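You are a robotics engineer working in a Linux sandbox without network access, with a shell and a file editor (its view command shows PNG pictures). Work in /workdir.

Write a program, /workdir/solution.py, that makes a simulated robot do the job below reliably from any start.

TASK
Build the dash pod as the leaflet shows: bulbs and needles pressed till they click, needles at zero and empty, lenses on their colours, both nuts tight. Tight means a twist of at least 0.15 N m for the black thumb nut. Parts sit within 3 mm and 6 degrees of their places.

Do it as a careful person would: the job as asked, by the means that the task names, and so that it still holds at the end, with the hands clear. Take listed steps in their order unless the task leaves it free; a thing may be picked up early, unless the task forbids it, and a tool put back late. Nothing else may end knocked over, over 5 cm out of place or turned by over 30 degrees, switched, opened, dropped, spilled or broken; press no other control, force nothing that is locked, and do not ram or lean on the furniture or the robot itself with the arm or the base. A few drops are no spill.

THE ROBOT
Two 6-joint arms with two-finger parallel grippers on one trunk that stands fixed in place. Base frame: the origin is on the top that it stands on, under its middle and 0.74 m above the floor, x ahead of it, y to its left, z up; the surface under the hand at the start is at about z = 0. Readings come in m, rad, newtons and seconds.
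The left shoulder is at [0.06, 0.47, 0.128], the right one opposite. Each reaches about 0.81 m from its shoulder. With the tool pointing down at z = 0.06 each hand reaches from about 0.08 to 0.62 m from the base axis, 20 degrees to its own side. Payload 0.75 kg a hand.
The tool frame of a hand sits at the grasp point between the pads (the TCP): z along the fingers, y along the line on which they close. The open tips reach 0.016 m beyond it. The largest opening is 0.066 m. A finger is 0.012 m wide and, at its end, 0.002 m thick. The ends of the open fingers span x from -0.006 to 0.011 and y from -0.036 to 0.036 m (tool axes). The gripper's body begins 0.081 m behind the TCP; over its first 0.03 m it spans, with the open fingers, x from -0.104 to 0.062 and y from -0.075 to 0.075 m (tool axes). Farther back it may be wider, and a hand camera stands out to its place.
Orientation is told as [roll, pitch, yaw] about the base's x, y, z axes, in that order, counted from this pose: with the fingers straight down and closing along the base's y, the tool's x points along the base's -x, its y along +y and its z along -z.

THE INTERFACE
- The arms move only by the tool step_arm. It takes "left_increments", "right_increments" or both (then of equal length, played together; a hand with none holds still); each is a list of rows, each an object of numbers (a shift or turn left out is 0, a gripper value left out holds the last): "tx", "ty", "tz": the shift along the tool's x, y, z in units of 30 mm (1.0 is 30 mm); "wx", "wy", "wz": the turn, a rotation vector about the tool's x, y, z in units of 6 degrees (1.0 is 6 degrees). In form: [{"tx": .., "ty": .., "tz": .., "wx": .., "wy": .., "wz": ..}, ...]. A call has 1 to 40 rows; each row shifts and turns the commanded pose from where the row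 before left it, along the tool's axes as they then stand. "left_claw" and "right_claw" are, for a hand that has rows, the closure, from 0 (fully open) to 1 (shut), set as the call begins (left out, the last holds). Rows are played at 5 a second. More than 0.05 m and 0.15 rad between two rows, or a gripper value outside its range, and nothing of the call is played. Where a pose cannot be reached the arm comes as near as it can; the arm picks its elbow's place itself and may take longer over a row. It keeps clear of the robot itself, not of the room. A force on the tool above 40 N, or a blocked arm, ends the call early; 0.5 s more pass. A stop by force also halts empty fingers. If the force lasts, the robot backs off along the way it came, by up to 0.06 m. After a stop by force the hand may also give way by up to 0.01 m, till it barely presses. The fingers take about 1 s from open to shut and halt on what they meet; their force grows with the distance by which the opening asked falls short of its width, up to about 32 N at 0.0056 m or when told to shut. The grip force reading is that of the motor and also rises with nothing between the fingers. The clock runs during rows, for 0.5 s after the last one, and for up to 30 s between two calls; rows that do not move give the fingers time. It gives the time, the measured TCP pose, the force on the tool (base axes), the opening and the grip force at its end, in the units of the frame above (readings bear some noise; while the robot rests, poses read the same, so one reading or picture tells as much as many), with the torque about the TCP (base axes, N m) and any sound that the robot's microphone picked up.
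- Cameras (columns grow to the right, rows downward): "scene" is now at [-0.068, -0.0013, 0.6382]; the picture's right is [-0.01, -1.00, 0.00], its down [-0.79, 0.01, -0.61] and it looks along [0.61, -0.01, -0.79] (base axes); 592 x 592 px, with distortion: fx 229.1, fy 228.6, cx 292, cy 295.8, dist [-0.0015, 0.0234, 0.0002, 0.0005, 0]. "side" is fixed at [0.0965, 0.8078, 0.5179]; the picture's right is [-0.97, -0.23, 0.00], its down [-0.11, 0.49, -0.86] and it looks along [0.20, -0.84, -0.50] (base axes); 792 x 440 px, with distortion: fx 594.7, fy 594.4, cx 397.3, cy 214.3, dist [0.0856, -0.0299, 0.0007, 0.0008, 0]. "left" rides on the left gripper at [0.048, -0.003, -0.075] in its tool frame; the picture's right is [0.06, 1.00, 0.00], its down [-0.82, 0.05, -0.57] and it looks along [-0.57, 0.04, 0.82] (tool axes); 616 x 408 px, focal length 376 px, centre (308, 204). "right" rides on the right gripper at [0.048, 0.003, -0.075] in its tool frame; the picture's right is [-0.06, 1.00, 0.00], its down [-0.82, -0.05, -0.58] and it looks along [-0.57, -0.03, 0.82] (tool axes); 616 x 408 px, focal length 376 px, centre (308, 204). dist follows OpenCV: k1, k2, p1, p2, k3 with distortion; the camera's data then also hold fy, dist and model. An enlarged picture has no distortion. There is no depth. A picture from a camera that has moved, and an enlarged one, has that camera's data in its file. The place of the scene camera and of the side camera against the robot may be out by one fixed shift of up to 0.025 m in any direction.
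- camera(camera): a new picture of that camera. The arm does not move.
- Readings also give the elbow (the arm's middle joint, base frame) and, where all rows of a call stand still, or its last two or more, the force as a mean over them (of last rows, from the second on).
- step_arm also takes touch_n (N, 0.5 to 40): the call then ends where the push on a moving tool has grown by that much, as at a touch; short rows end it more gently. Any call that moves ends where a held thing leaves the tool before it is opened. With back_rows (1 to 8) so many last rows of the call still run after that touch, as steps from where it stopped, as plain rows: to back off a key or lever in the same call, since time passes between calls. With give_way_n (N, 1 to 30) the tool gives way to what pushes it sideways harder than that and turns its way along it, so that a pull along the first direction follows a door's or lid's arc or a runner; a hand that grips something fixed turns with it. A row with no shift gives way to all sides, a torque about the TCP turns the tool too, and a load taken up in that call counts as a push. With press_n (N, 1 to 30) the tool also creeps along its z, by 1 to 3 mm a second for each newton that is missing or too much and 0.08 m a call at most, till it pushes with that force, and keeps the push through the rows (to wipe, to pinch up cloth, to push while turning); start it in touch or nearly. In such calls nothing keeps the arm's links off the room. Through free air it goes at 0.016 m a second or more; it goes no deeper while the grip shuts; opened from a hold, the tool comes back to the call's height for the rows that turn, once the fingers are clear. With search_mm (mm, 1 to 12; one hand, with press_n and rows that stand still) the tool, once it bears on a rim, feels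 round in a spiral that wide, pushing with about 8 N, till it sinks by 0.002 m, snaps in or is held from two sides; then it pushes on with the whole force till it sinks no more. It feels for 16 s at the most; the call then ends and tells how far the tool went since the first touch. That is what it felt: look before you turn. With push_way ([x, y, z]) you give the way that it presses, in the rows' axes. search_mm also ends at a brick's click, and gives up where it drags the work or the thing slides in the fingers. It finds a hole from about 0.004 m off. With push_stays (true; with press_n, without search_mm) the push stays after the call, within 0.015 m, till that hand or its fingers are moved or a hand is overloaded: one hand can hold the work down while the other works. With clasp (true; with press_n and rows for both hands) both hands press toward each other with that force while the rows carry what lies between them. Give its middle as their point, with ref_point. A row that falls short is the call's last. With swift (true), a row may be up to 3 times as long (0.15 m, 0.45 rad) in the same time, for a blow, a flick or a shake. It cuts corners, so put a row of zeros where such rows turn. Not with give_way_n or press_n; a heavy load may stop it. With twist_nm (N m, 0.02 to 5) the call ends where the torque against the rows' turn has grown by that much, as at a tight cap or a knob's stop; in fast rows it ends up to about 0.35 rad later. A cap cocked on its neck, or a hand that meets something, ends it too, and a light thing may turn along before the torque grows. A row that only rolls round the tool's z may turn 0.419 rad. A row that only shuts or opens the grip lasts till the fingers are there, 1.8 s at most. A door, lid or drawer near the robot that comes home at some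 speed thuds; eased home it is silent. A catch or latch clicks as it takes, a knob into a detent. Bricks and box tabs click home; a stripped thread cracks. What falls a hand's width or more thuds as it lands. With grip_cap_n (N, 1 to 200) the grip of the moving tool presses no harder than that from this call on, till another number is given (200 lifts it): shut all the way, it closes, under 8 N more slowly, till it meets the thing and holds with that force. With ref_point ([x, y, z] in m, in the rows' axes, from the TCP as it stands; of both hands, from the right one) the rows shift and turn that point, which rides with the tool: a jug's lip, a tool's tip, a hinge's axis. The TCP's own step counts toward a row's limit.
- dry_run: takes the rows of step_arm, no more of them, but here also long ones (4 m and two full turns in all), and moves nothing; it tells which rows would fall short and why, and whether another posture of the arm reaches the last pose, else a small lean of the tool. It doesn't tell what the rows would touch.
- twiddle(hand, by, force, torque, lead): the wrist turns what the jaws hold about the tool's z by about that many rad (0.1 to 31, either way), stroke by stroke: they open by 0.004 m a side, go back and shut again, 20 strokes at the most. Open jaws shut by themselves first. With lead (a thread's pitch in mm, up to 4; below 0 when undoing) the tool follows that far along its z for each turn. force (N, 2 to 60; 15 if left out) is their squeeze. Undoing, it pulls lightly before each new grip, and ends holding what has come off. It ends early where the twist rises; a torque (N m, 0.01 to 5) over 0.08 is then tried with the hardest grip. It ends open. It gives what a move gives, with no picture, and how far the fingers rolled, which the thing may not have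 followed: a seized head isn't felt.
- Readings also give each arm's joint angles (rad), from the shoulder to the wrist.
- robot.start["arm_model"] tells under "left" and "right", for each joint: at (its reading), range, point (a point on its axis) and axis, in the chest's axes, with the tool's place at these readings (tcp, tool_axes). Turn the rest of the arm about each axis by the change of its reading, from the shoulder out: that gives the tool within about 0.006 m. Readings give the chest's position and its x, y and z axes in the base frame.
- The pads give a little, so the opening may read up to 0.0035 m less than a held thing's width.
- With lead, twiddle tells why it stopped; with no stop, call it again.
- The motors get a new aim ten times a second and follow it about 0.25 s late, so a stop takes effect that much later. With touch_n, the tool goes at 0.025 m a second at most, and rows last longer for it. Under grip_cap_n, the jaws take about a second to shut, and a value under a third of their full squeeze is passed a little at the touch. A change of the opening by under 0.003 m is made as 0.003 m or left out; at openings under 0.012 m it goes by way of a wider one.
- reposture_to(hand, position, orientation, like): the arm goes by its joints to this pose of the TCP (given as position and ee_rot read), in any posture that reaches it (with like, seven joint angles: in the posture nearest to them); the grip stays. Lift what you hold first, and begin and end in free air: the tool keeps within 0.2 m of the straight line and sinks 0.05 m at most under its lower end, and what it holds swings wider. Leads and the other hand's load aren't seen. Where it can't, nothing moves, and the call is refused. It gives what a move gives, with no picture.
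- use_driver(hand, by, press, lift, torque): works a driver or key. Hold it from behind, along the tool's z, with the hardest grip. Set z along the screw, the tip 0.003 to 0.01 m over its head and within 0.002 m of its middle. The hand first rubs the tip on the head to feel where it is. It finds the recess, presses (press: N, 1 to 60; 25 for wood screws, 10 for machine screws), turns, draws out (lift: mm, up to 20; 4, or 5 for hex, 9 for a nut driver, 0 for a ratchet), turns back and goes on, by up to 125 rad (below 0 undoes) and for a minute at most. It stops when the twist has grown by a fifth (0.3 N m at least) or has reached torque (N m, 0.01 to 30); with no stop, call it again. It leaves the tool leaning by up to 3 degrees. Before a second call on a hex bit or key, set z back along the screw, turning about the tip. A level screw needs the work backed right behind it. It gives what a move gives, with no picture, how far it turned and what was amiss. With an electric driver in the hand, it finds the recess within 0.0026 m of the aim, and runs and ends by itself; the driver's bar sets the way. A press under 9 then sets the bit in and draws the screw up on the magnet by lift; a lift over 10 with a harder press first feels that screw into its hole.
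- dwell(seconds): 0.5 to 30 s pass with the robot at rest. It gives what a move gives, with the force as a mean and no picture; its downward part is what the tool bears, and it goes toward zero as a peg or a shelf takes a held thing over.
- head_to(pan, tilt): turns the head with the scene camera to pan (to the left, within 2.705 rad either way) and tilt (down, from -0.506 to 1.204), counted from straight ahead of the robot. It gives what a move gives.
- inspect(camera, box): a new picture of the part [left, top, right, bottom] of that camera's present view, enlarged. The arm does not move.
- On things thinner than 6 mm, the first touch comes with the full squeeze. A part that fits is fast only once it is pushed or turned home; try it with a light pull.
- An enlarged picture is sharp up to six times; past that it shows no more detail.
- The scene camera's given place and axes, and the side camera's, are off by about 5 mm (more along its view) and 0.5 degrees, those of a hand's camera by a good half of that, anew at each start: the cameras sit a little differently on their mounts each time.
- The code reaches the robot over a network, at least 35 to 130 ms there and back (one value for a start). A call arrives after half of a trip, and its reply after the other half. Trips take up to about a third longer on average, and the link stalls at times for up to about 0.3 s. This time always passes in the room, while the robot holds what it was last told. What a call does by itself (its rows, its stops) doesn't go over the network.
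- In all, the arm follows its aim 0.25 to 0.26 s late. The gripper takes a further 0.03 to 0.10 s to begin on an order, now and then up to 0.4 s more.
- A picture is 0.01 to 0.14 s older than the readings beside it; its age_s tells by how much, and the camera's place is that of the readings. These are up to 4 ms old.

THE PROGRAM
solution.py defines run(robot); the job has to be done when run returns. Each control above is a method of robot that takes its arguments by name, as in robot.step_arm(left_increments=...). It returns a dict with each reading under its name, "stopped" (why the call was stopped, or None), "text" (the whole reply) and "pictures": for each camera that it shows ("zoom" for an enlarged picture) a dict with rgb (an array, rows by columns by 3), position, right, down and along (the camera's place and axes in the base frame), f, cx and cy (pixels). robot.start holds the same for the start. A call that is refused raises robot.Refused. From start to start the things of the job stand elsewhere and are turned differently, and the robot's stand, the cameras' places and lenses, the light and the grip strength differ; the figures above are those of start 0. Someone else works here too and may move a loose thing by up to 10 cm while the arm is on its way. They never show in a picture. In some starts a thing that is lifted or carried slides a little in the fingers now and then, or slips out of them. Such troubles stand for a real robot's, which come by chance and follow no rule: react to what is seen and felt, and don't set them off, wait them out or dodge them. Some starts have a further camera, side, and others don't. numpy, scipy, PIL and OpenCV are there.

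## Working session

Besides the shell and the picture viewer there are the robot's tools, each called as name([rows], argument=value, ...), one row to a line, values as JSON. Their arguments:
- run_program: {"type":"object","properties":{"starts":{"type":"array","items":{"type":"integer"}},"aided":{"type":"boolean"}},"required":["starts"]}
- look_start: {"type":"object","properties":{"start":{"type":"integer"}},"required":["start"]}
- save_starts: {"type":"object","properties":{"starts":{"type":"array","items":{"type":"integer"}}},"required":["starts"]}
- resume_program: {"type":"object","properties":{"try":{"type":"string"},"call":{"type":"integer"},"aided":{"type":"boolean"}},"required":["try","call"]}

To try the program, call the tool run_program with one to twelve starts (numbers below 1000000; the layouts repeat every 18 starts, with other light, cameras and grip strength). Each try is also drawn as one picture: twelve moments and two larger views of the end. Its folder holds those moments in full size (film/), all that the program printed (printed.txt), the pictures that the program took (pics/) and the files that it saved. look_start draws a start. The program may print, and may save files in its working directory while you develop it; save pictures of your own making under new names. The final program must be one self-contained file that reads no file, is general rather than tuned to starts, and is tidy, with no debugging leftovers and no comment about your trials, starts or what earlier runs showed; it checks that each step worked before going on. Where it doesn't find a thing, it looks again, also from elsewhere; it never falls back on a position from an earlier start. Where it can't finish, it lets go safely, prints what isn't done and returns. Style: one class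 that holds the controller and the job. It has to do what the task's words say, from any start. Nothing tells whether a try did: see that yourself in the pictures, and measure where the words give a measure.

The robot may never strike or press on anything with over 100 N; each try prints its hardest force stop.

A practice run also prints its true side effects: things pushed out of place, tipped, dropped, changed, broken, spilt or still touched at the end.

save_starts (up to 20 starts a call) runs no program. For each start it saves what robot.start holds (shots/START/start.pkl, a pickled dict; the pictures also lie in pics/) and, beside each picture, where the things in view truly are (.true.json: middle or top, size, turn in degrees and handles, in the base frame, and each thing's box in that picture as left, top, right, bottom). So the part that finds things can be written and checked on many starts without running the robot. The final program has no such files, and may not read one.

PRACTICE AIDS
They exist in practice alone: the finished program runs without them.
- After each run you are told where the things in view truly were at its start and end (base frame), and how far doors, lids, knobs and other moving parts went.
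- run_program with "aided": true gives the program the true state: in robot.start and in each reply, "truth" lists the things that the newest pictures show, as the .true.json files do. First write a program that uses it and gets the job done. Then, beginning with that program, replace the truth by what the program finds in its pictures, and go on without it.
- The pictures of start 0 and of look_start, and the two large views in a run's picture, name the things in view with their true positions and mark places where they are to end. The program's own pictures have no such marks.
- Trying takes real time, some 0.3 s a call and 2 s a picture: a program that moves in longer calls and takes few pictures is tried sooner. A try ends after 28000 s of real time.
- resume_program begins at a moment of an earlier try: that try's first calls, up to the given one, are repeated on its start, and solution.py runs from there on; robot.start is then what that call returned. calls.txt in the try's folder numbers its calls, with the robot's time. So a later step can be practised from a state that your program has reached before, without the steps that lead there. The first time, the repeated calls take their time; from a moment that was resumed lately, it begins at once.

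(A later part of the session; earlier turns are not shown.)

```bash
cd /workdir && cat src/50_ctrl.py src/60_plan.py src/70_hand.py
```

```text
# ---------------------------------------------------------------- the controller

class Trouble(Exception):
    """A step went wrong in a way that calls for a fresh look and another try."""


class DashPodBuilder:
    def __init__(self, robot):
        self.robot = robot
        self.arms = [Record(name=name, side=side, base=shift(-330.0), mount=None, held=None, aim=None, aim_q=None,
                            errors=np.zeros(30), doubt=np.diag(ERROR_SPREAD ** 2), seen_at=None,
                            lag=LAG_GUESS.copy(), lag_doubt=np.diag(LAG_SPREAD ** 2))
                     for name, side in (('left', 1), ('right', -1))]
        self.ground = self.heights = BENCH_HEIGHTS
        self.grown = widen(self.heights)
        self.scene, self.heard = None, ''
        self.parts = parts_list()
        self.take_in(robot.start)
        for arm in self.arms:
            arm.aim, arm.aim_q = arm.reading, arm.q
            arm.mount = inverse(arm.reading) @ given_pose(robot.start['pictures'][arm.name])

    # ------------------------------------------------------------ moving

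    def take_in(self, reply):
        """Keeps the readings of a reply."""
        self.reply = reply
        self.heard += reply.get('heard') or ''
        for arm in self.arms:
            turn = Rotation.from_euler('xyz', reply[arm.name + '_ee_rot']).as_matrix()
            arm.reading = frame(turn, np.array(reply[arm.name + '_position']) * 1000) @ DOWN
            q = np.delete(reply[arm.name + '_joint angles'], 2)
            scale = np.array([10, 10, 10, 1000, 1000, 1000])
            terms, miss = jacobian(arm.side, q) * scale[:, None], gap(forward(arm.side, q), arm.reading) * scale
            arm.q = q + np.linalg.solve(terms.T @ terms + 1e6 * np.eye(6), terms.T @ miss)
            arm.width = reply[arm.name + '_width'] * 1000
            arm.torque = np.array(reply[arm.name + '_ft_torque'])
            arm.force = np.array(reply.get(arm.name + '_mean force') or reply[arm.name + '_ft_force'])

    @staticmethod
    def tool(arm):
        return true_pose(arm, arm.q)

    def play(self, arm, aims, **options):
        """Gives the joints these aims, one for each row; long steps get rows in between."""
        postures = [arm.aim_q]
        for q in aims:
            step = gap(forward(arm.side, postures[-1]), forward(arm.side, q))
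            count = int(max(np.linalg.norm(step[:3]) / 44, np.linalg.norm(step[3:]) / 0.135)) + 1
            postures += [*np.linspace(postures[-1], q, count + 1)[1:-1], q]
        for first in range(1, len(postures), 40):
            rows = []
            for q in postures[first:first + 40]:
                step = gap(np.eye(4), inverse(arm.aim) @ forward(arm.side, q))
                step = np.r_[step[:3].round(1), step[3:].round(3)] * (q is not arm.aim_q)
                arm.aim, arm.aim_q = arm.aim @ nudge(np.eye(4), step), q
                values = np.r_[step[:3] / 30, step[3:] / np.radians(6)]
                rows.append(dict(zip(('tx', 'ty', 'tz', 'wx', 'wy', 'wz'), values.tolist())))
            self.take_in(self.robot.step_arm(**{arm.name + '_increments': rows}, **options))
            if self.reply['stopped'] or any('out of reach' in key for key in self.reply):
                arm.aim, arm.aim_q = arm.reading, arm.q
                raise Trouble('the %s arm was stopped: %s' % (arm.name, self.reply['stopped'] or 'out of reach'))

    def follow(self, arm, path, rest=1):
        """Leads the joints through postures, each joint with its aim ahead by what it lags."""
        way, last, aims = np.zeros(6), arm.q, []
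        for q in path:
            before, way = way, np.where(np.abs(q - last) > 0.0002, np.sign(q - last), way)
            lag = lag_terms(arm.side, q, way) @ arm.lag
            if not aims:
                aims.append(last + lag)
            aims.append(q + lag)
            moved, last = q - last, q
        start = arm.q
        self.play(arm, aims + aims[-1:] * rest)
        self.learn_lag(arm, start, way, (np.abs(moved) > 0.0004) & ((arm.q - start) * way > 0.002))

    def learn_lag(self, arm, start, way, sliding):
        """Brings the lag figures up to date from the joints that slid till the end of a move."""
        if sliding.any():
            drift = 0.002 ** 2 * min(1.0, np.abs(arm.q - start).max() / 0.3 + 0.05)
            arm.lag_doubt[[1, 2], [1, 2]] += drift
            terms = lag_terms(arm.side, arm.q, way)[sliding]
            scatter = jacobian(arm.side, arm.q) / np.array([0.6, 0.6, 0.6, 0.004, 0.004, 0.004])[:, None]
            noise = np.linalg.inv(scatter.T @ scatter + np.eye(6) / 0.01 ** 2) + np.eye(6) * 0.0008 ** 2
            surprise = (arm.aim_q - arm.q)[sliding] - terms @ arm.lag
            arm.lag, arm.lag_doubt = kalman(arm.lag, arm.lag_doubt, terms, surprise, noise[np.ix_(sliding, sliding)])

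    def glide(self, arm, goal, pace=12.0):
        """Takes the tool along a straight line, by up to `pace` mm in a row."""
        start = self.tool(arm)
        step = gap(start, goal)
        count = int(max(np.linalg.norm(step[:3]), 250 * np.linalg.norm(step[3:])) / pace) + 1
        shares = np.arange(1, count + 1) / count
        path = joints_for(arm, np.array([nudge(start, step * share) for share in shares]))
        if not in_range(path, -0.05).all():
            raise Trouble('the %s arm cannot go straight to its goal' % arm.name)
        self.follow(arm, path)

    def settle(self, arm, goal, tolerance, point=(0, 0, 0), tries=6):
        """Lowers the tool to a goal, again and again till a point that rides on it is near enough."""
        for attempt in range(tries):
            self.follow(arm, joints_for(arm, shift(z=np.array([4.0, 2.0, 0.0])) @ goal))
            miss = gap(self.tool(arm) @ shift(*point), goal @ shift(*point))
            self.note('settle', arm, goal, miss)
            if np.linalg.norm(miss * (1, 1, 0.4, 20, 20, 20)) < tolerance * (1 + 0.1 * attempt):
                return

    def route(self, arm, start, goal):
        """Postures from one to another on an arc that is high enough to clear everything."""
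        load = carry(arm.held.grip, arm.held.kind.skin) if arm.held else np.zeros((0, 3))
        time = np.linspace(0, 1, 161)
        share = np.clip((time - 0.12) / 0.76, 0, 1)
        for lift in (0.0, 0.06, 0.12, 0.2, 0.32, 0.5):
            path = start + (goal - start) * (share ** 2 * (3 - 2 * share))[:, None]
            path[:, 1] -= lift * np.sqrt(np.abs(np.sin(np.pi * time)))
            tools = true_pose(arm, path)
            step = np.abs(gap(tools[:-1], tools[1:]))
            pace = np.maximum(np.linalg.norm(step[:, :3], axis=1) / 36, np.linalg.norm(step[:, 3:], axis=1) / 0.12)
            rows = np.r_[0, np.cumsum(np.maximum(pace, np.abs(np.diff(path, axis=0)).max(1) / 0.14))]
            checks = np.unique(np.searchsorted(rows, np.r_[np.arange(0, rows[-1], 0.3), rows[-1]]))
            height = aloft(self.grown, tools[checks], arm.width, load)
            ends = np.minimum(height[0] + 8 * rows[checks], height[-1] + 8 * (rows[-1] - rows[checks]))
            if np.all(height >= np.minimum(ends - 2, 18)) and in_range(path, -0.05).all():
                count = int(np.ceil(rows[-1])) + 2
                ease = np.cumsum(np.r_[0.5, np.ones(count - 2), 0.5]) / (count - 1) * rows[-1]
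                return np.stack([np.interp(ease, rows, joint) for joint in path.T], -1)
        return None

    def travel(self, arm, goal):
        """Takes an arm through free air to a posture; the other arm gets out of its way first."""
        for other in self.arms:
            if other is not arm and not self.parked(other):
                self.park(other)
        self.swing(arm, goal)

    def swing(self, arm, goal):
        path = self.route(arm, arm.q, goal)
        if path is None:
            raise Trouble('the %s arm has no free way' % arm.name)
        self.follow(arm, path, rest=2)

    @staticmethod
    def parked(arm):
        return np.abs(arm.q - PARK)[:3].max() < 0.15

    def park(self, arm):
        if not self.parked(arm):
            self.swing(arm, PARK)

    def jaws(self, arm, width, rows=None, **options):
        rows = rows or 2 + int(abs(width - arm.width) / 14)
        self.play(arm, [arm.aim_q] * rows, **{arm.name + '_claw': float(np.clip(1 - width / 66, 0, 1))}, **options)

    # ------------------------------------------------------------ looking

    def snap(self, camera, box=None):
        if box is None:
            return self.robot.camera(camera=camera)['pictures'][camera]
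        return self.robot.inspect(camera=camera, box=[float(edge) for edge in box])['pictures']['zoom']

    def hand_view(self, arm, picture, q):
        tool = true_pose(arm, q)
        view = make_view(picture, tool @ arm.mount)
        for finger in on_fingers(FINGER, arm.width):
            cover_up(view, carry(tool, finger), view.f / 100)
        return view

    def camera_terms(self, arm, q):
        """How the pose of a hand's camera changes with each error of its arm."""
        camera, small = true_pose(arm, q) @ arm.mount, 1e-3 * ERROR_SPREAD + 1e-9
        moved = np.array([true_pose(arm, q, arm.errors + change) @ arm.mount for change in np.diag(small)])
        return camera, gap(camera, moved).T / small

    def forget_posture(self, arm, q):
        """What was left over in the last posture holds the less, the farther the arm has gone."""
        keep = 0.0 if arm.seen_at is None else np.exp(-np.linalg.norm(q - arm.seen_at) / 0.6)
        fade = np.r_[np.ones(24), np.full(6, keep)]
        arm.errors = arm.errors * fade
        arm.doubt = arm.doubt * np.outer(fade, fade) + np.diag(ERROR_SPREAD ** 2 * (1 - fade ** 2))
        arm.seen_at = q

    def learn_errors(self, arm, q, camera, information):
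        self.forget_posture(arm, q)
        expected, terms = self.camera_terms(arm, q)
        noise = np.linalg.inv(information + np.diag([1e-4] * 3 + [10.0] * 3)) + np.diag([0.05] * 3 + [2e-4] * 3) ** 2
        arm.errors, arm.doubt = kalman(arm.errors, arm.doubt, terms, gap(expected, camera), noise)

    def locate(self, arm, picture, q):
        """Corrects the model of an arm by the edges of the bench in a picture from its hand."""
        self.forget_posture(arm, q)
        view = self.hand_view(arm, picture, q)
        expected, terms = self.camera_terms(arm, q)
        doubt = np.sqrt(np.diag(terms @ arm.doubt @ terms.T))
        prior, reaches = np.diag(np.r_[1 + 2 * doubt[:3], 0.004 + 2 * doubt[3:]]) ** 2, (7, 5, 3, 2, 2)
        if doubt[:3].max() > 1.5:
            found = search_bench(view, min(90, 20 + 4 * doubt[:3].max()), min(0.15, 3 * doubt[5]))
            view.pose, reaches = inverse(found) @ expected, (9, 7, 5, 4, 3, 2, 2)
            prior = prior + np.diag([15] * 3 + [0.05] * 3) ** 2
        view.share, information = fit_camera(view, BENCH_EDGES, self.heights, prior, reaches)
        view.sighting = (q, view.pose, information) if view.share > 0.4 else None
        self.note(arm, view, expected)
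        if view.sighting:
            self.learn_errors(arm, *view.sighting)
        view.pose = true_pose(arm, q) @ arm.mount
        return view

    def note(self, *a): pass

    def look(self, arm):
        return self.locate(arm, self.snap(arm.name), arm.q)

    def lookouts(self, arm, target, distance, count=3000):
        """Postures, and their tool poses, from which a hand's camera faces a point."""
        dice = np.random.default_rng(0).uniform(size=(3, count))
        cameras = (shift(*target) @ spin('z', 2 * np.pi * dice[0]) @ spin('x', np.pi - (2 * dice[1] - 0.75) * 0.85)
                   @ shift(z=-distance * (1 + 0.25 * dice[2])))
        tools = cameras @ inverse(arm.mount)
        q = joints_for(arm, tools)
        good = in_range(q, 0.15) & (np.abs(q[:, 3]) < 2.2) & (tools[:, 2, 2] < -0.6)
        return q[good], tools[good]

    def calibrate(self, arm):
        """Learns where a hand's camera sits, and the errors of its arm, from views of the pod."""
        self.jaws(arm, 66)
        q, tools = self.lookouts(arm, (0, 0, POD_FLOOR), 210)
        q = q[aloft(self.grown, tools, 66) > 55]
        chosen = [q[np.abs(q[:, 3:] - (0, 1.3, 1.0)).sum(1).argmin()]]
        for _ in range(6):
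            apart = np.linalg.norm((q[:, None] - np.array(chosen)) * (3, 2, 2, 1.5, 1.5, 0.7), axis=2)
            chosen.append(q[apart.min(1).argmax()])
        shots = []
        for goal in sorted(chosen, key=lambda posture: posture[5]):
            self.travel(arm, goal)
            self.play(arm, [arm.aim_q] * 2)
            shots.append((self.snap(arm.name), arm.q))
        view = make_view(dict(shots[0][0], rgb=np.mean([picture['rgb'] for picture, _ in shots], 0)), arm.mount)
        prior = np.diag([6, 6, 6, 0.004, 0.004, 0.004]) ** 2
        share, _ = fit_camera(view, finger_edges(arm.width), None, prior, (36, 24, 16, 10, 6, 3, 2, 2))
        arm.mount = view.pose
        sightings = [self.locate(arm, *shot).sighting for shot in shots]
        sightings = [sighting or self.locate(arm, *shot).sighting for sighting, shot in zip(sightings, shots)]
        sightings = [sighting for sighting in sightings if sighting]
        if share < 0.5 or len(sightings) < 4:
            raise Trouble('the %s hand could not be calibrated' % arm.name)
        arm.doubt = np.diag(ERROR_SPREAD ** 2)
        for sighting in sightings:
            self.learn_errors(arm, *sighting)

    def scene_view(self, low, high):
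        """An enlarged picture from the head of the part of the bench between two corners."""
        corners = np.array([(x, y, z) for x in (low[0], high[0]) for y in (low[1], high[1]) for z in (0, 50)])
        pixels = project(self.scene, corners)
        middle, half = (pixels.min(0) + pixels.max(0)) / 2, np.ptp(pixels, axis=0).max() / 2
        limit = np.array(self.scene.covered.shape[::-1])
        middle = np.clip(middle, half, limit - half)
        return make_view(self.snap('scene', np.r_[middle - half, middle + half]), self.scene.pose)

    def find_bench(self):
        """Finds the bench with the head's camera and makes it the frame of everything."""
        picture = self.snap('scene')
        given = given_pose(picture)
        self.scene = make_view(picture, shift(x=-320.0) @ given)
        view = self.scene_view((-200, -260), (200, 260))
        self.scene.pose = inverse(search_bench(view, 170, 0.2)) @ view.pose
        for half, spread in ((360, 20.0), (150, 8.0)):
            view = self.scene_view((-140, -half), (140, half))
            prior = np.diag([spread] * 3 + [spread / 1000] * 3) ** 2
            share, _ = fit_camera(view, BENCH_EDGES, self.heights, prior, (9, 7, 5, 3, 2, 2))
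            self.scene.pose = view.pose
        if share < 0.3:
            raise Trouble('the pod is not to be seen')
        base = self.scene.pose @ inverse(given)
        middle = inverse(base)[:3, 3]
        for arm in self.arms:
            arm.base = spin('z', np.arctan2(base[1, 0], base[0, 0])) @ shift(-middle[0], -middle[1])
        self.ground = surroundings(self.arms[0].base)
        self.heights, self.grown = self.ground, widen(self.ground)

    # ------------------------------------------------------------ planning

    def remap(self, without=None):
        """Draws the height map anew, with every part that lies somewhere but one."""
        self.heights = self.ground.copy()
        for part in self.parts:
            if part.pose is not None and part is not without:
                paint_part(self.heights, part.kind, part.pose)
        self.grown = widen(self.heights)

    def stance_costs(self, tools, width):
        """How ill each of these tool poses suits each arm; infinite where it cannot get there."""
        q = np.array([joints_for(arm, np.array([tools, shift(z=45.0) @ tools])) for arm in self.arms])
        slack = np.nan_to_num(np.minimum(q - JOINT_LOW, JOINT_HIGH - q).min((1, 3)))
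        costs = np.where(slack > 0.05, 0.2 / np.maximum(slack, 0.05), np.inf) + 4 * (1 + tools[:, 2, 2])
        alive = np.isfinite(costs).any(0)
        margin = room(self.grown, tools[alive], width)
        costs[:, alive] += np.where(margin > 0, 3 / np.maximum(margin, 1), np.inf)
        return costs

    def grasp_costs(self, kind, pose, wanted=True):
        """The cost of each grasp of a part at a pose: by arm, turn and variant."""
        tools = pose @ kind.grasps
        alive = np.isfinite(kind.grasp_costs) & (tools[..., 2, 2] < -0.5) & (np.abs(tools[..., 2, 1]) < 0.5) & wanted
        costs = np.full((2, *alive.shape), np.inf)
        costs[:, alive] = self.stance_costs(tools[alive], opening(kind)) + kind.grasp_costs[alive] / 2
        return costs

    def best_grasp(self, part):
        kind = part.kind
        onward = self.grasp_costs(kind, part.seat, kind.name != 'nut' or np.abs(kind.grasps[..., 2, 2]) > 0.999)
        if kind.round:
            onward = onward.min(1, keepdims=True)
        costs = self.grasp_costs(kind, part.pose) + onward
        if not np.isfinite(costs).any():
            raise Trouble('no grasp was found for the %s' % kind.name)
        side, turn, variant = np.unravel_index(costs.argmin(), costs.shape)
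        self.note('grasp', kind.name, side, turn, variant, costs.min())
        return self.arms[side], kind.grasps[turn, variant]

    def best_turn(self, arm, part, pose):
        """The pose, turned about its axis if the part is round, that suits the hand that holds it best."""
        poses = pose @ spin('z', TURNS if part.kind.round else TURNS[:1])
        costs = self.stance_costs(poses @ inverse(part.grip), opening(part.kind))[self.arms.index(arm)]
        return poses[costs.argmin()], costs.min()

    # ------------------------------------------------------------ handling

    def refit(self, arm, part):
        """Measures a part that lies before a hand."""
        view = self.look(arm)
        spread = spread_along(np.eye(4), (3, 3, 1), (0.1, 0.1, 0.15))
        pose, share = fit_part([view], part.kind, part.pose, self.heights, spread, (3, 2, 1.2, 0.8, 0.5))
        self.note('refit', part, view, pose, share, part.pose, spread)
        part.pose = pose

    def check_grip(self, arm, part):
        """Measures how a part sits in the hand."""
        view = self.look(arm)
        tool = self.tool(arm)
        spread = spread_along(tool, (1.5, 0.4, 1.5), (0.03, 0.15, 0.1))
        pose, share = fit_part([view], part.kind, tool @ part.grip, self.heights, spread, (2.5, 1.5, 1.0, 0.6, 0.5))
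        self.note('grip', part, view, pose, share, tool @ part.grip, spread)
        part.grip = inverse(tool) @ pose

    def pick(self, part):
        self.remap(part)
        arm, grasp = self.best_grasp(part)
        self.remap()
        self.jaws(arm, opening(part.kind))
        self.travel(arm, joints_for(arm, shift(z=30.0) @ part.pose @ grasp))
        self.remap(part)
        self.refit(arm, part)
        self.glide(arm, shift(z=6.0) @ part.pose @ grasp, 8)
        self.refit(arm, part)
        self.settle(arm, part.pose @ grasp, 0.8, tries=3)
        self.note('at grasp', arm, part.pose @ grasp)
        self.jaws(arm, 0, rows=5)
        self.note('closed', arm, part.pose @ grasp)
        arm.held, part.grip, part.pose = part, inverse(self.tool(arm)) @ part.pose, None
        self.glide(arm, shift(z=30.0) @ self.tool(arm), 8)
        self.check_grip(arm, part)
        return arm

    def push(self, arm, goal, force, rows):
        """Leads the tool to a pose and has it lean downward there with a force."""
        q = joints_for(arm, goal)
        give = -force * jacobian(arm.side, q)[2] / 1000 / STIFFNESS
        way = np.clip((q + give - arm.q) / 0.003, -1, 1)
        aims = list(np.linspace(arm.aim_q, q + give + lag_terms(arm.side, q, way) @ arm.lag, rows + 1)[1:])
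        self.play(arm, aims + aims[-1:])

    def ease(self, arm):
        """Takes the load off the tool where it is."""
        self.play(arm, list(np.linspace(arm.aim_q, arm.q + lag_terms(arm.side, arm.q, np.zeros(6)) @ arm.lag, 4)[1:]))

    def let_go(self, arm, part):
        self.ease(arm)
        part.pose, arm.held = self.tool(arm) @ part.grip, None
        self.jaws(arm, opening(part.kind), rows=4)
        self.glide(arm, shift(z=30.0) @ self.tool(arm), 8)

    def insert(self, arm, part):
        kind = part.kind
        seat, cost = self.best_turn(arm, part, part.seat)
        self.travel(arm, joints_for(arm, shift(z=kind.mouth + 22) @ seat @ inverse(part.grip)))
        self.check_grip(arm, part)
        self.glide(arm, shift(z=kind.mouth + 5) @ seat @ inverse(part.grip), 6)
        self.check_grip(arm, part)
        self.settle(arm, shift(z=kind.mouth + 2) @ seat @ inverse(part.grip), 0.6, part.grip[:3, 3])
        self.heard = ''
        self.note('over', arm, part, seat)
        self.push(arm, seat @ inverse(part.grip), 0, int(kind.mouth / 2.5) + 2)
        self.note('pushed', arm, part, seat, 0)
        for force in (3, 8, 14, 20, 26) if kind.clicks else (3,):
            self.push(arm, seat @ inverse(part.grip), force, 3)
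            self.note('pushed', arm, part, seat, force)
            if self.heard:
                break
        self.ease(arm)
        self.check_grip(arm, part)
        self.note('pushed', arm, part, seat, -1)
```

```bash
cd /workdir && cat devx.py exp.py lay.py; ls runs
```

```text
import pickle,time,os,json
np.set_printoptions(precision=2,suppress=True,linewidth=200)
MR=np.array([1,1,1,1e3,1e3,1e3]); DG=np.array([1,1,1,57.3,57.3,57.3])
ORG={s:o for ss,o in (((0,7,10,14),(350,-10)),((1,2,13,16),(350,-60)),((4,6,8),(350,40)),((3,11),(350,90)),((9,17),(250,-10)),((12,),(300,-10)),((5,),(300,20)),((15,),(300,40))) for s in ss}
def overlay(view,kind,pose,H,size=300):
    e=shown_edges(view,kind,pose,H); c=project(view,carry(pose,kind.skin)); s=np.ptp(c,axis=0).max()*1.5+20; lo=(c.min(0)+c.max(0))/2-s/2; sc=size/s
    im=cv2.warpAffine((255*(view.image[:,:,::-1]/255)**.8).astype(np.uint8),np.array([[sc,0,-lo[0]*sc],[0,sc,-lo[1]*sc]]),(size,size),flags=cv2.INTER_CUBIC)
    for a in (project(view,e[:,:3])-lo)*sc: cv2.circle(im,tuple((a*16).astype(int).tolist()),8,(0,255,0),-1,cv2.LINE_AA,4)
    return im
class Dev(DashPodBuilder):
    def __init__(s,robot):
        s.st=int(os.getcwd().split('start')[-1]); s.log=[]; s.t0=time.time(); s.f=open('log.txt','w'); s.n=0; os.makedirs('ov',exist_ok=True)
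        if 'left' not in robot.start.get('pictures',{}):
            robot.start['pictures']={c:robot.camera(camera=c)['pictures'][c] for c in('left','right')}
        super().__init__(robot)
    def p(s,*a): print('%.0f'%s.reply['time'],*a,file=s.f,flush=True)
    def take_in(s,reply):
        super().take_in(reply)
        x={k:v for k,v in reply.items() if not k.startswith(('left_','right_','chest','head','left j','right j')) and k not in('time','text','pictures','truth','arm_model') and v}
        if x: s.p('   REPLY',x)
    def note(s,tag,*a):
        if not isinstance(tag,str):
            view,expected=a; s.p('   look',tag.name,'share %.2f'%view.share,gap(expected,view.pose)*MR); return
        if tag in('refit','grip'):
            part,view,pose,share=a[:4]; old=a[4] if len(a)>4 else part.pose; M=shift(*part.kind.middle); s.n+=1
            s.log.append(dict(kind='fit',n=s.n,tag=tag,name=part.kind.name,view=dict(vars(view),image=view.image.round().astype(np.uint8)),old=old,new=pose,spread=a[5]))
            im=overlay(view,part.kind,pose,s.heights); cv2.putText(im,'%d %s %.2f'%(s.n,tag,share),(3,14),0,.5,(0,0,255),1); cv2.imwrite('ov/%03d.jpg'%s.n,im)
            s.p(tag,'#%d'%s.n,part.kind.name,'share %.2f'%share,'moved',gap(old@M,pose@M)*DG,'at',pose[:3,3])
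        elif tag in('at grasp','closed'): s.p(tag,gap(a[1],s.tool(a[0]))*DG,'w %.1f'%a[0].width,'F',a[0].force)
        elif tag=='settle': s.p('   settle',a[2]*DG,'dq',(joints_for(a[0],a[1])-a[0].q)*1e3)
        elif tag in('over','pushed'): s.log.append(dict(kind='push',tag=tag,F=a[3:],**{k:getattr(a[0],k) for k in('side','q','aim_q','force','torque','lag')})); s.p(tag,*a[3:],gap(a[2],s.tool(a[0])@a[1].grip)*DG,'w %.1f'%a[0].width,'F',a[0].force)
        else: s.p(tag,*a)
    def truth(s):
        tr=s.robot.camera(camera='scene')['truth']; tr=tr['things'] if isinstance(tr,dict) else tr
        for t in tr: t['c']=np.array(t['centre'])*1e3-np.r_[ORG[s.st%18],0]
        return tr
    def from_truth(s):
        names={'bulb':'dash bulb','nut':'black thumb nut','cover':'dash pod cover'}; tr=s.truth(); tr.sort(key=lambda t:t['tilt'])
        for p in s.parts:
            n=names.get(p.kind.name,p.kind.name.replace(' lens',' lamp lens')); t=next(t for t in tr if t['name']==n); tr.remove(t); k=p.kind
            if not t['tilt']:
                P=spin('z',np.radians(t['yaw']+90))@frame(p.seat[:3,:3],(0,0,0)); c=carry(frame(p.seat[:3,:3],(0,0,0)),np.vstack([q.corners for q in k.pieces]))
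                p.pose=shift(*t['c'])@spin('z',np.radians(t['yaw']+90))@shift(*-(c.min(0)+c.max(0))/2)@frame(p.seat[:3,:3],(0,0,0))
            else:
                v=s.scene_view(t['c'][:2]-60,t['c'][:2]+60); out=[]
                for az in range(0,360,20):
                  for yaw in ([0] if k.round else range(0,360,30)):
                    P=shift(*t['c'])@spin('z',np.radians(az))@spin('y',np.radians(t['tilt']))@spin('z',np.radians(yaw))@shift(*-k.middle)
                    out.append(fit_part([v],k,P,s.ground,spread_along(np.eye(4),(1,1,.3),(.01,.01,.2)),(1.5,1) if k.round else (2,))[::-1])
                p.pose=max(out,key=lambda a:a[0])[1]
        s.remap()
    def save(s): pickle.dump(s.log,open('log.pkl','wb'))
    def dump(s):
        s.take_in(s.robot.dwell(seconds=0.5)); s.p('DUMP',s.reply['time'])
        d=dict(arms=[dict(vars(a),held=[p is a.held for p in s.parts]) for a in s.arms],other={k:v for k,v in vars(s).items() if k in('ground','scene','leaflet')},parts=[{k:v for k,v in vars(p).items() if k not in('kind','seat')} for p in s.parts])
        d['other']['ground']=s.ground.astype(np.float16)
        import gzip; pickle.dump(d,gzip.open('st_%.1f.pkl'%s.reply['time'],'wb',1))
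    def load(s):
        import glob,gzip
        f=sorted(glob.glob('/workdir/runs/*_start%d/st_%.1f.pkl'%(s.st,s.reply['time'])))[-1]; d=pickle.load(gzip.open(f,'rb')); vars(s).update(d['other']); s.ground=s.ground.astype(np.float32)
        for a,b in zip(s.arms+s.parts,d['arms']+d['parts']): vars(a).update(b)
        for a in s.arms: a.held=next((p for p,h in zip(s.parts,a.held) if h),None)
        s.remap()
    def begin(s):
        if s.robot.start['time']>5: return s.load()
        for a in s.arms: s.park(a)
        s.find_bench(); s.from_truth()
        for a in s.arms: s.calibrate(a)
        s.dump()
def run(robot):
    d=Dev(robot); d.begin(); a=d.arms[0]; rng=np.random.default_rng(0)
    d.jaws(a,0)
    try:
      for az,lean in ((0,0),(0.3,0.5),(1.3,-0.5)):
        T=shift(-100,70,12.5)@spin('z',az)@spin('y',lean)@DOWN@shift(-3.4,0,-17)
        d.travel(a,joints_for(a,shift(z=25)@T)); d.glide(a,shift(z=5)@T,5); d.push(a,T,0,3); T=d.tool(a); q0=a.q
        give=-20*jacobian(1,q0)[2]/1000/np.array([60,260,260,50,60,40]); base=q0+give+lag_terms(1,q0,np.zeros(6))@a.lag
        d.play(a,list(np.linspace(a.aim_q,base,5)[1:]))
        for i in range(26):
            aim=base+rng.uniform(-1,1,6)*[.03,.012,.015,.04,.04,.03]
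            try: d.play(a,[(a.aim_q+aim)/2,aim,aim])
            except Trouble as e: print(e)
            d.log.append(dict(k=az,q=a.q,aim=a.aim_q,F=a.force,T=a.torque,lag=a.lag,tool=d.tool(a)))
        d.ease(a); d.glide(a,shift(z=40)@T)
    finally: d.save()
import json,glob,numpy as np
for s in range(18):
    T={}
    for f in glob.glob(f'shots/{s}/pics/*.true.json'):
        for t in json.load(open(f))['things']: T[(t['name'],tuple(t['centre']))]=t
    o=[]
    for (n,c),t in sorted(T.items()):
        n={'dash bulb':'b','black thumb nut':'nut','dash pod cover':'cov','speedometer':'spd','fuel gauge':'fuel','long needle':'LN','short needle':'SN'}.get(n,n[:3])
        o.append('%s(%d,%d,%d y%d%s)'%(n,*[round(x*1000) for x in c],t['yaw'],' T%d'%t['tilt'] if t['tilt'] else ''))
    print(s,' '.join(o))
002_start1
003_start0
004_start0
005_start0
005_start7
006_start0
007_start0
008_start0
009_start7
010_start7
011_start22
011_start7
012_start22
013_start22
014_start22
015_start22
015_start25
016_start0
016_start13
016_start4
017_start7
018_start7
019_start7
```

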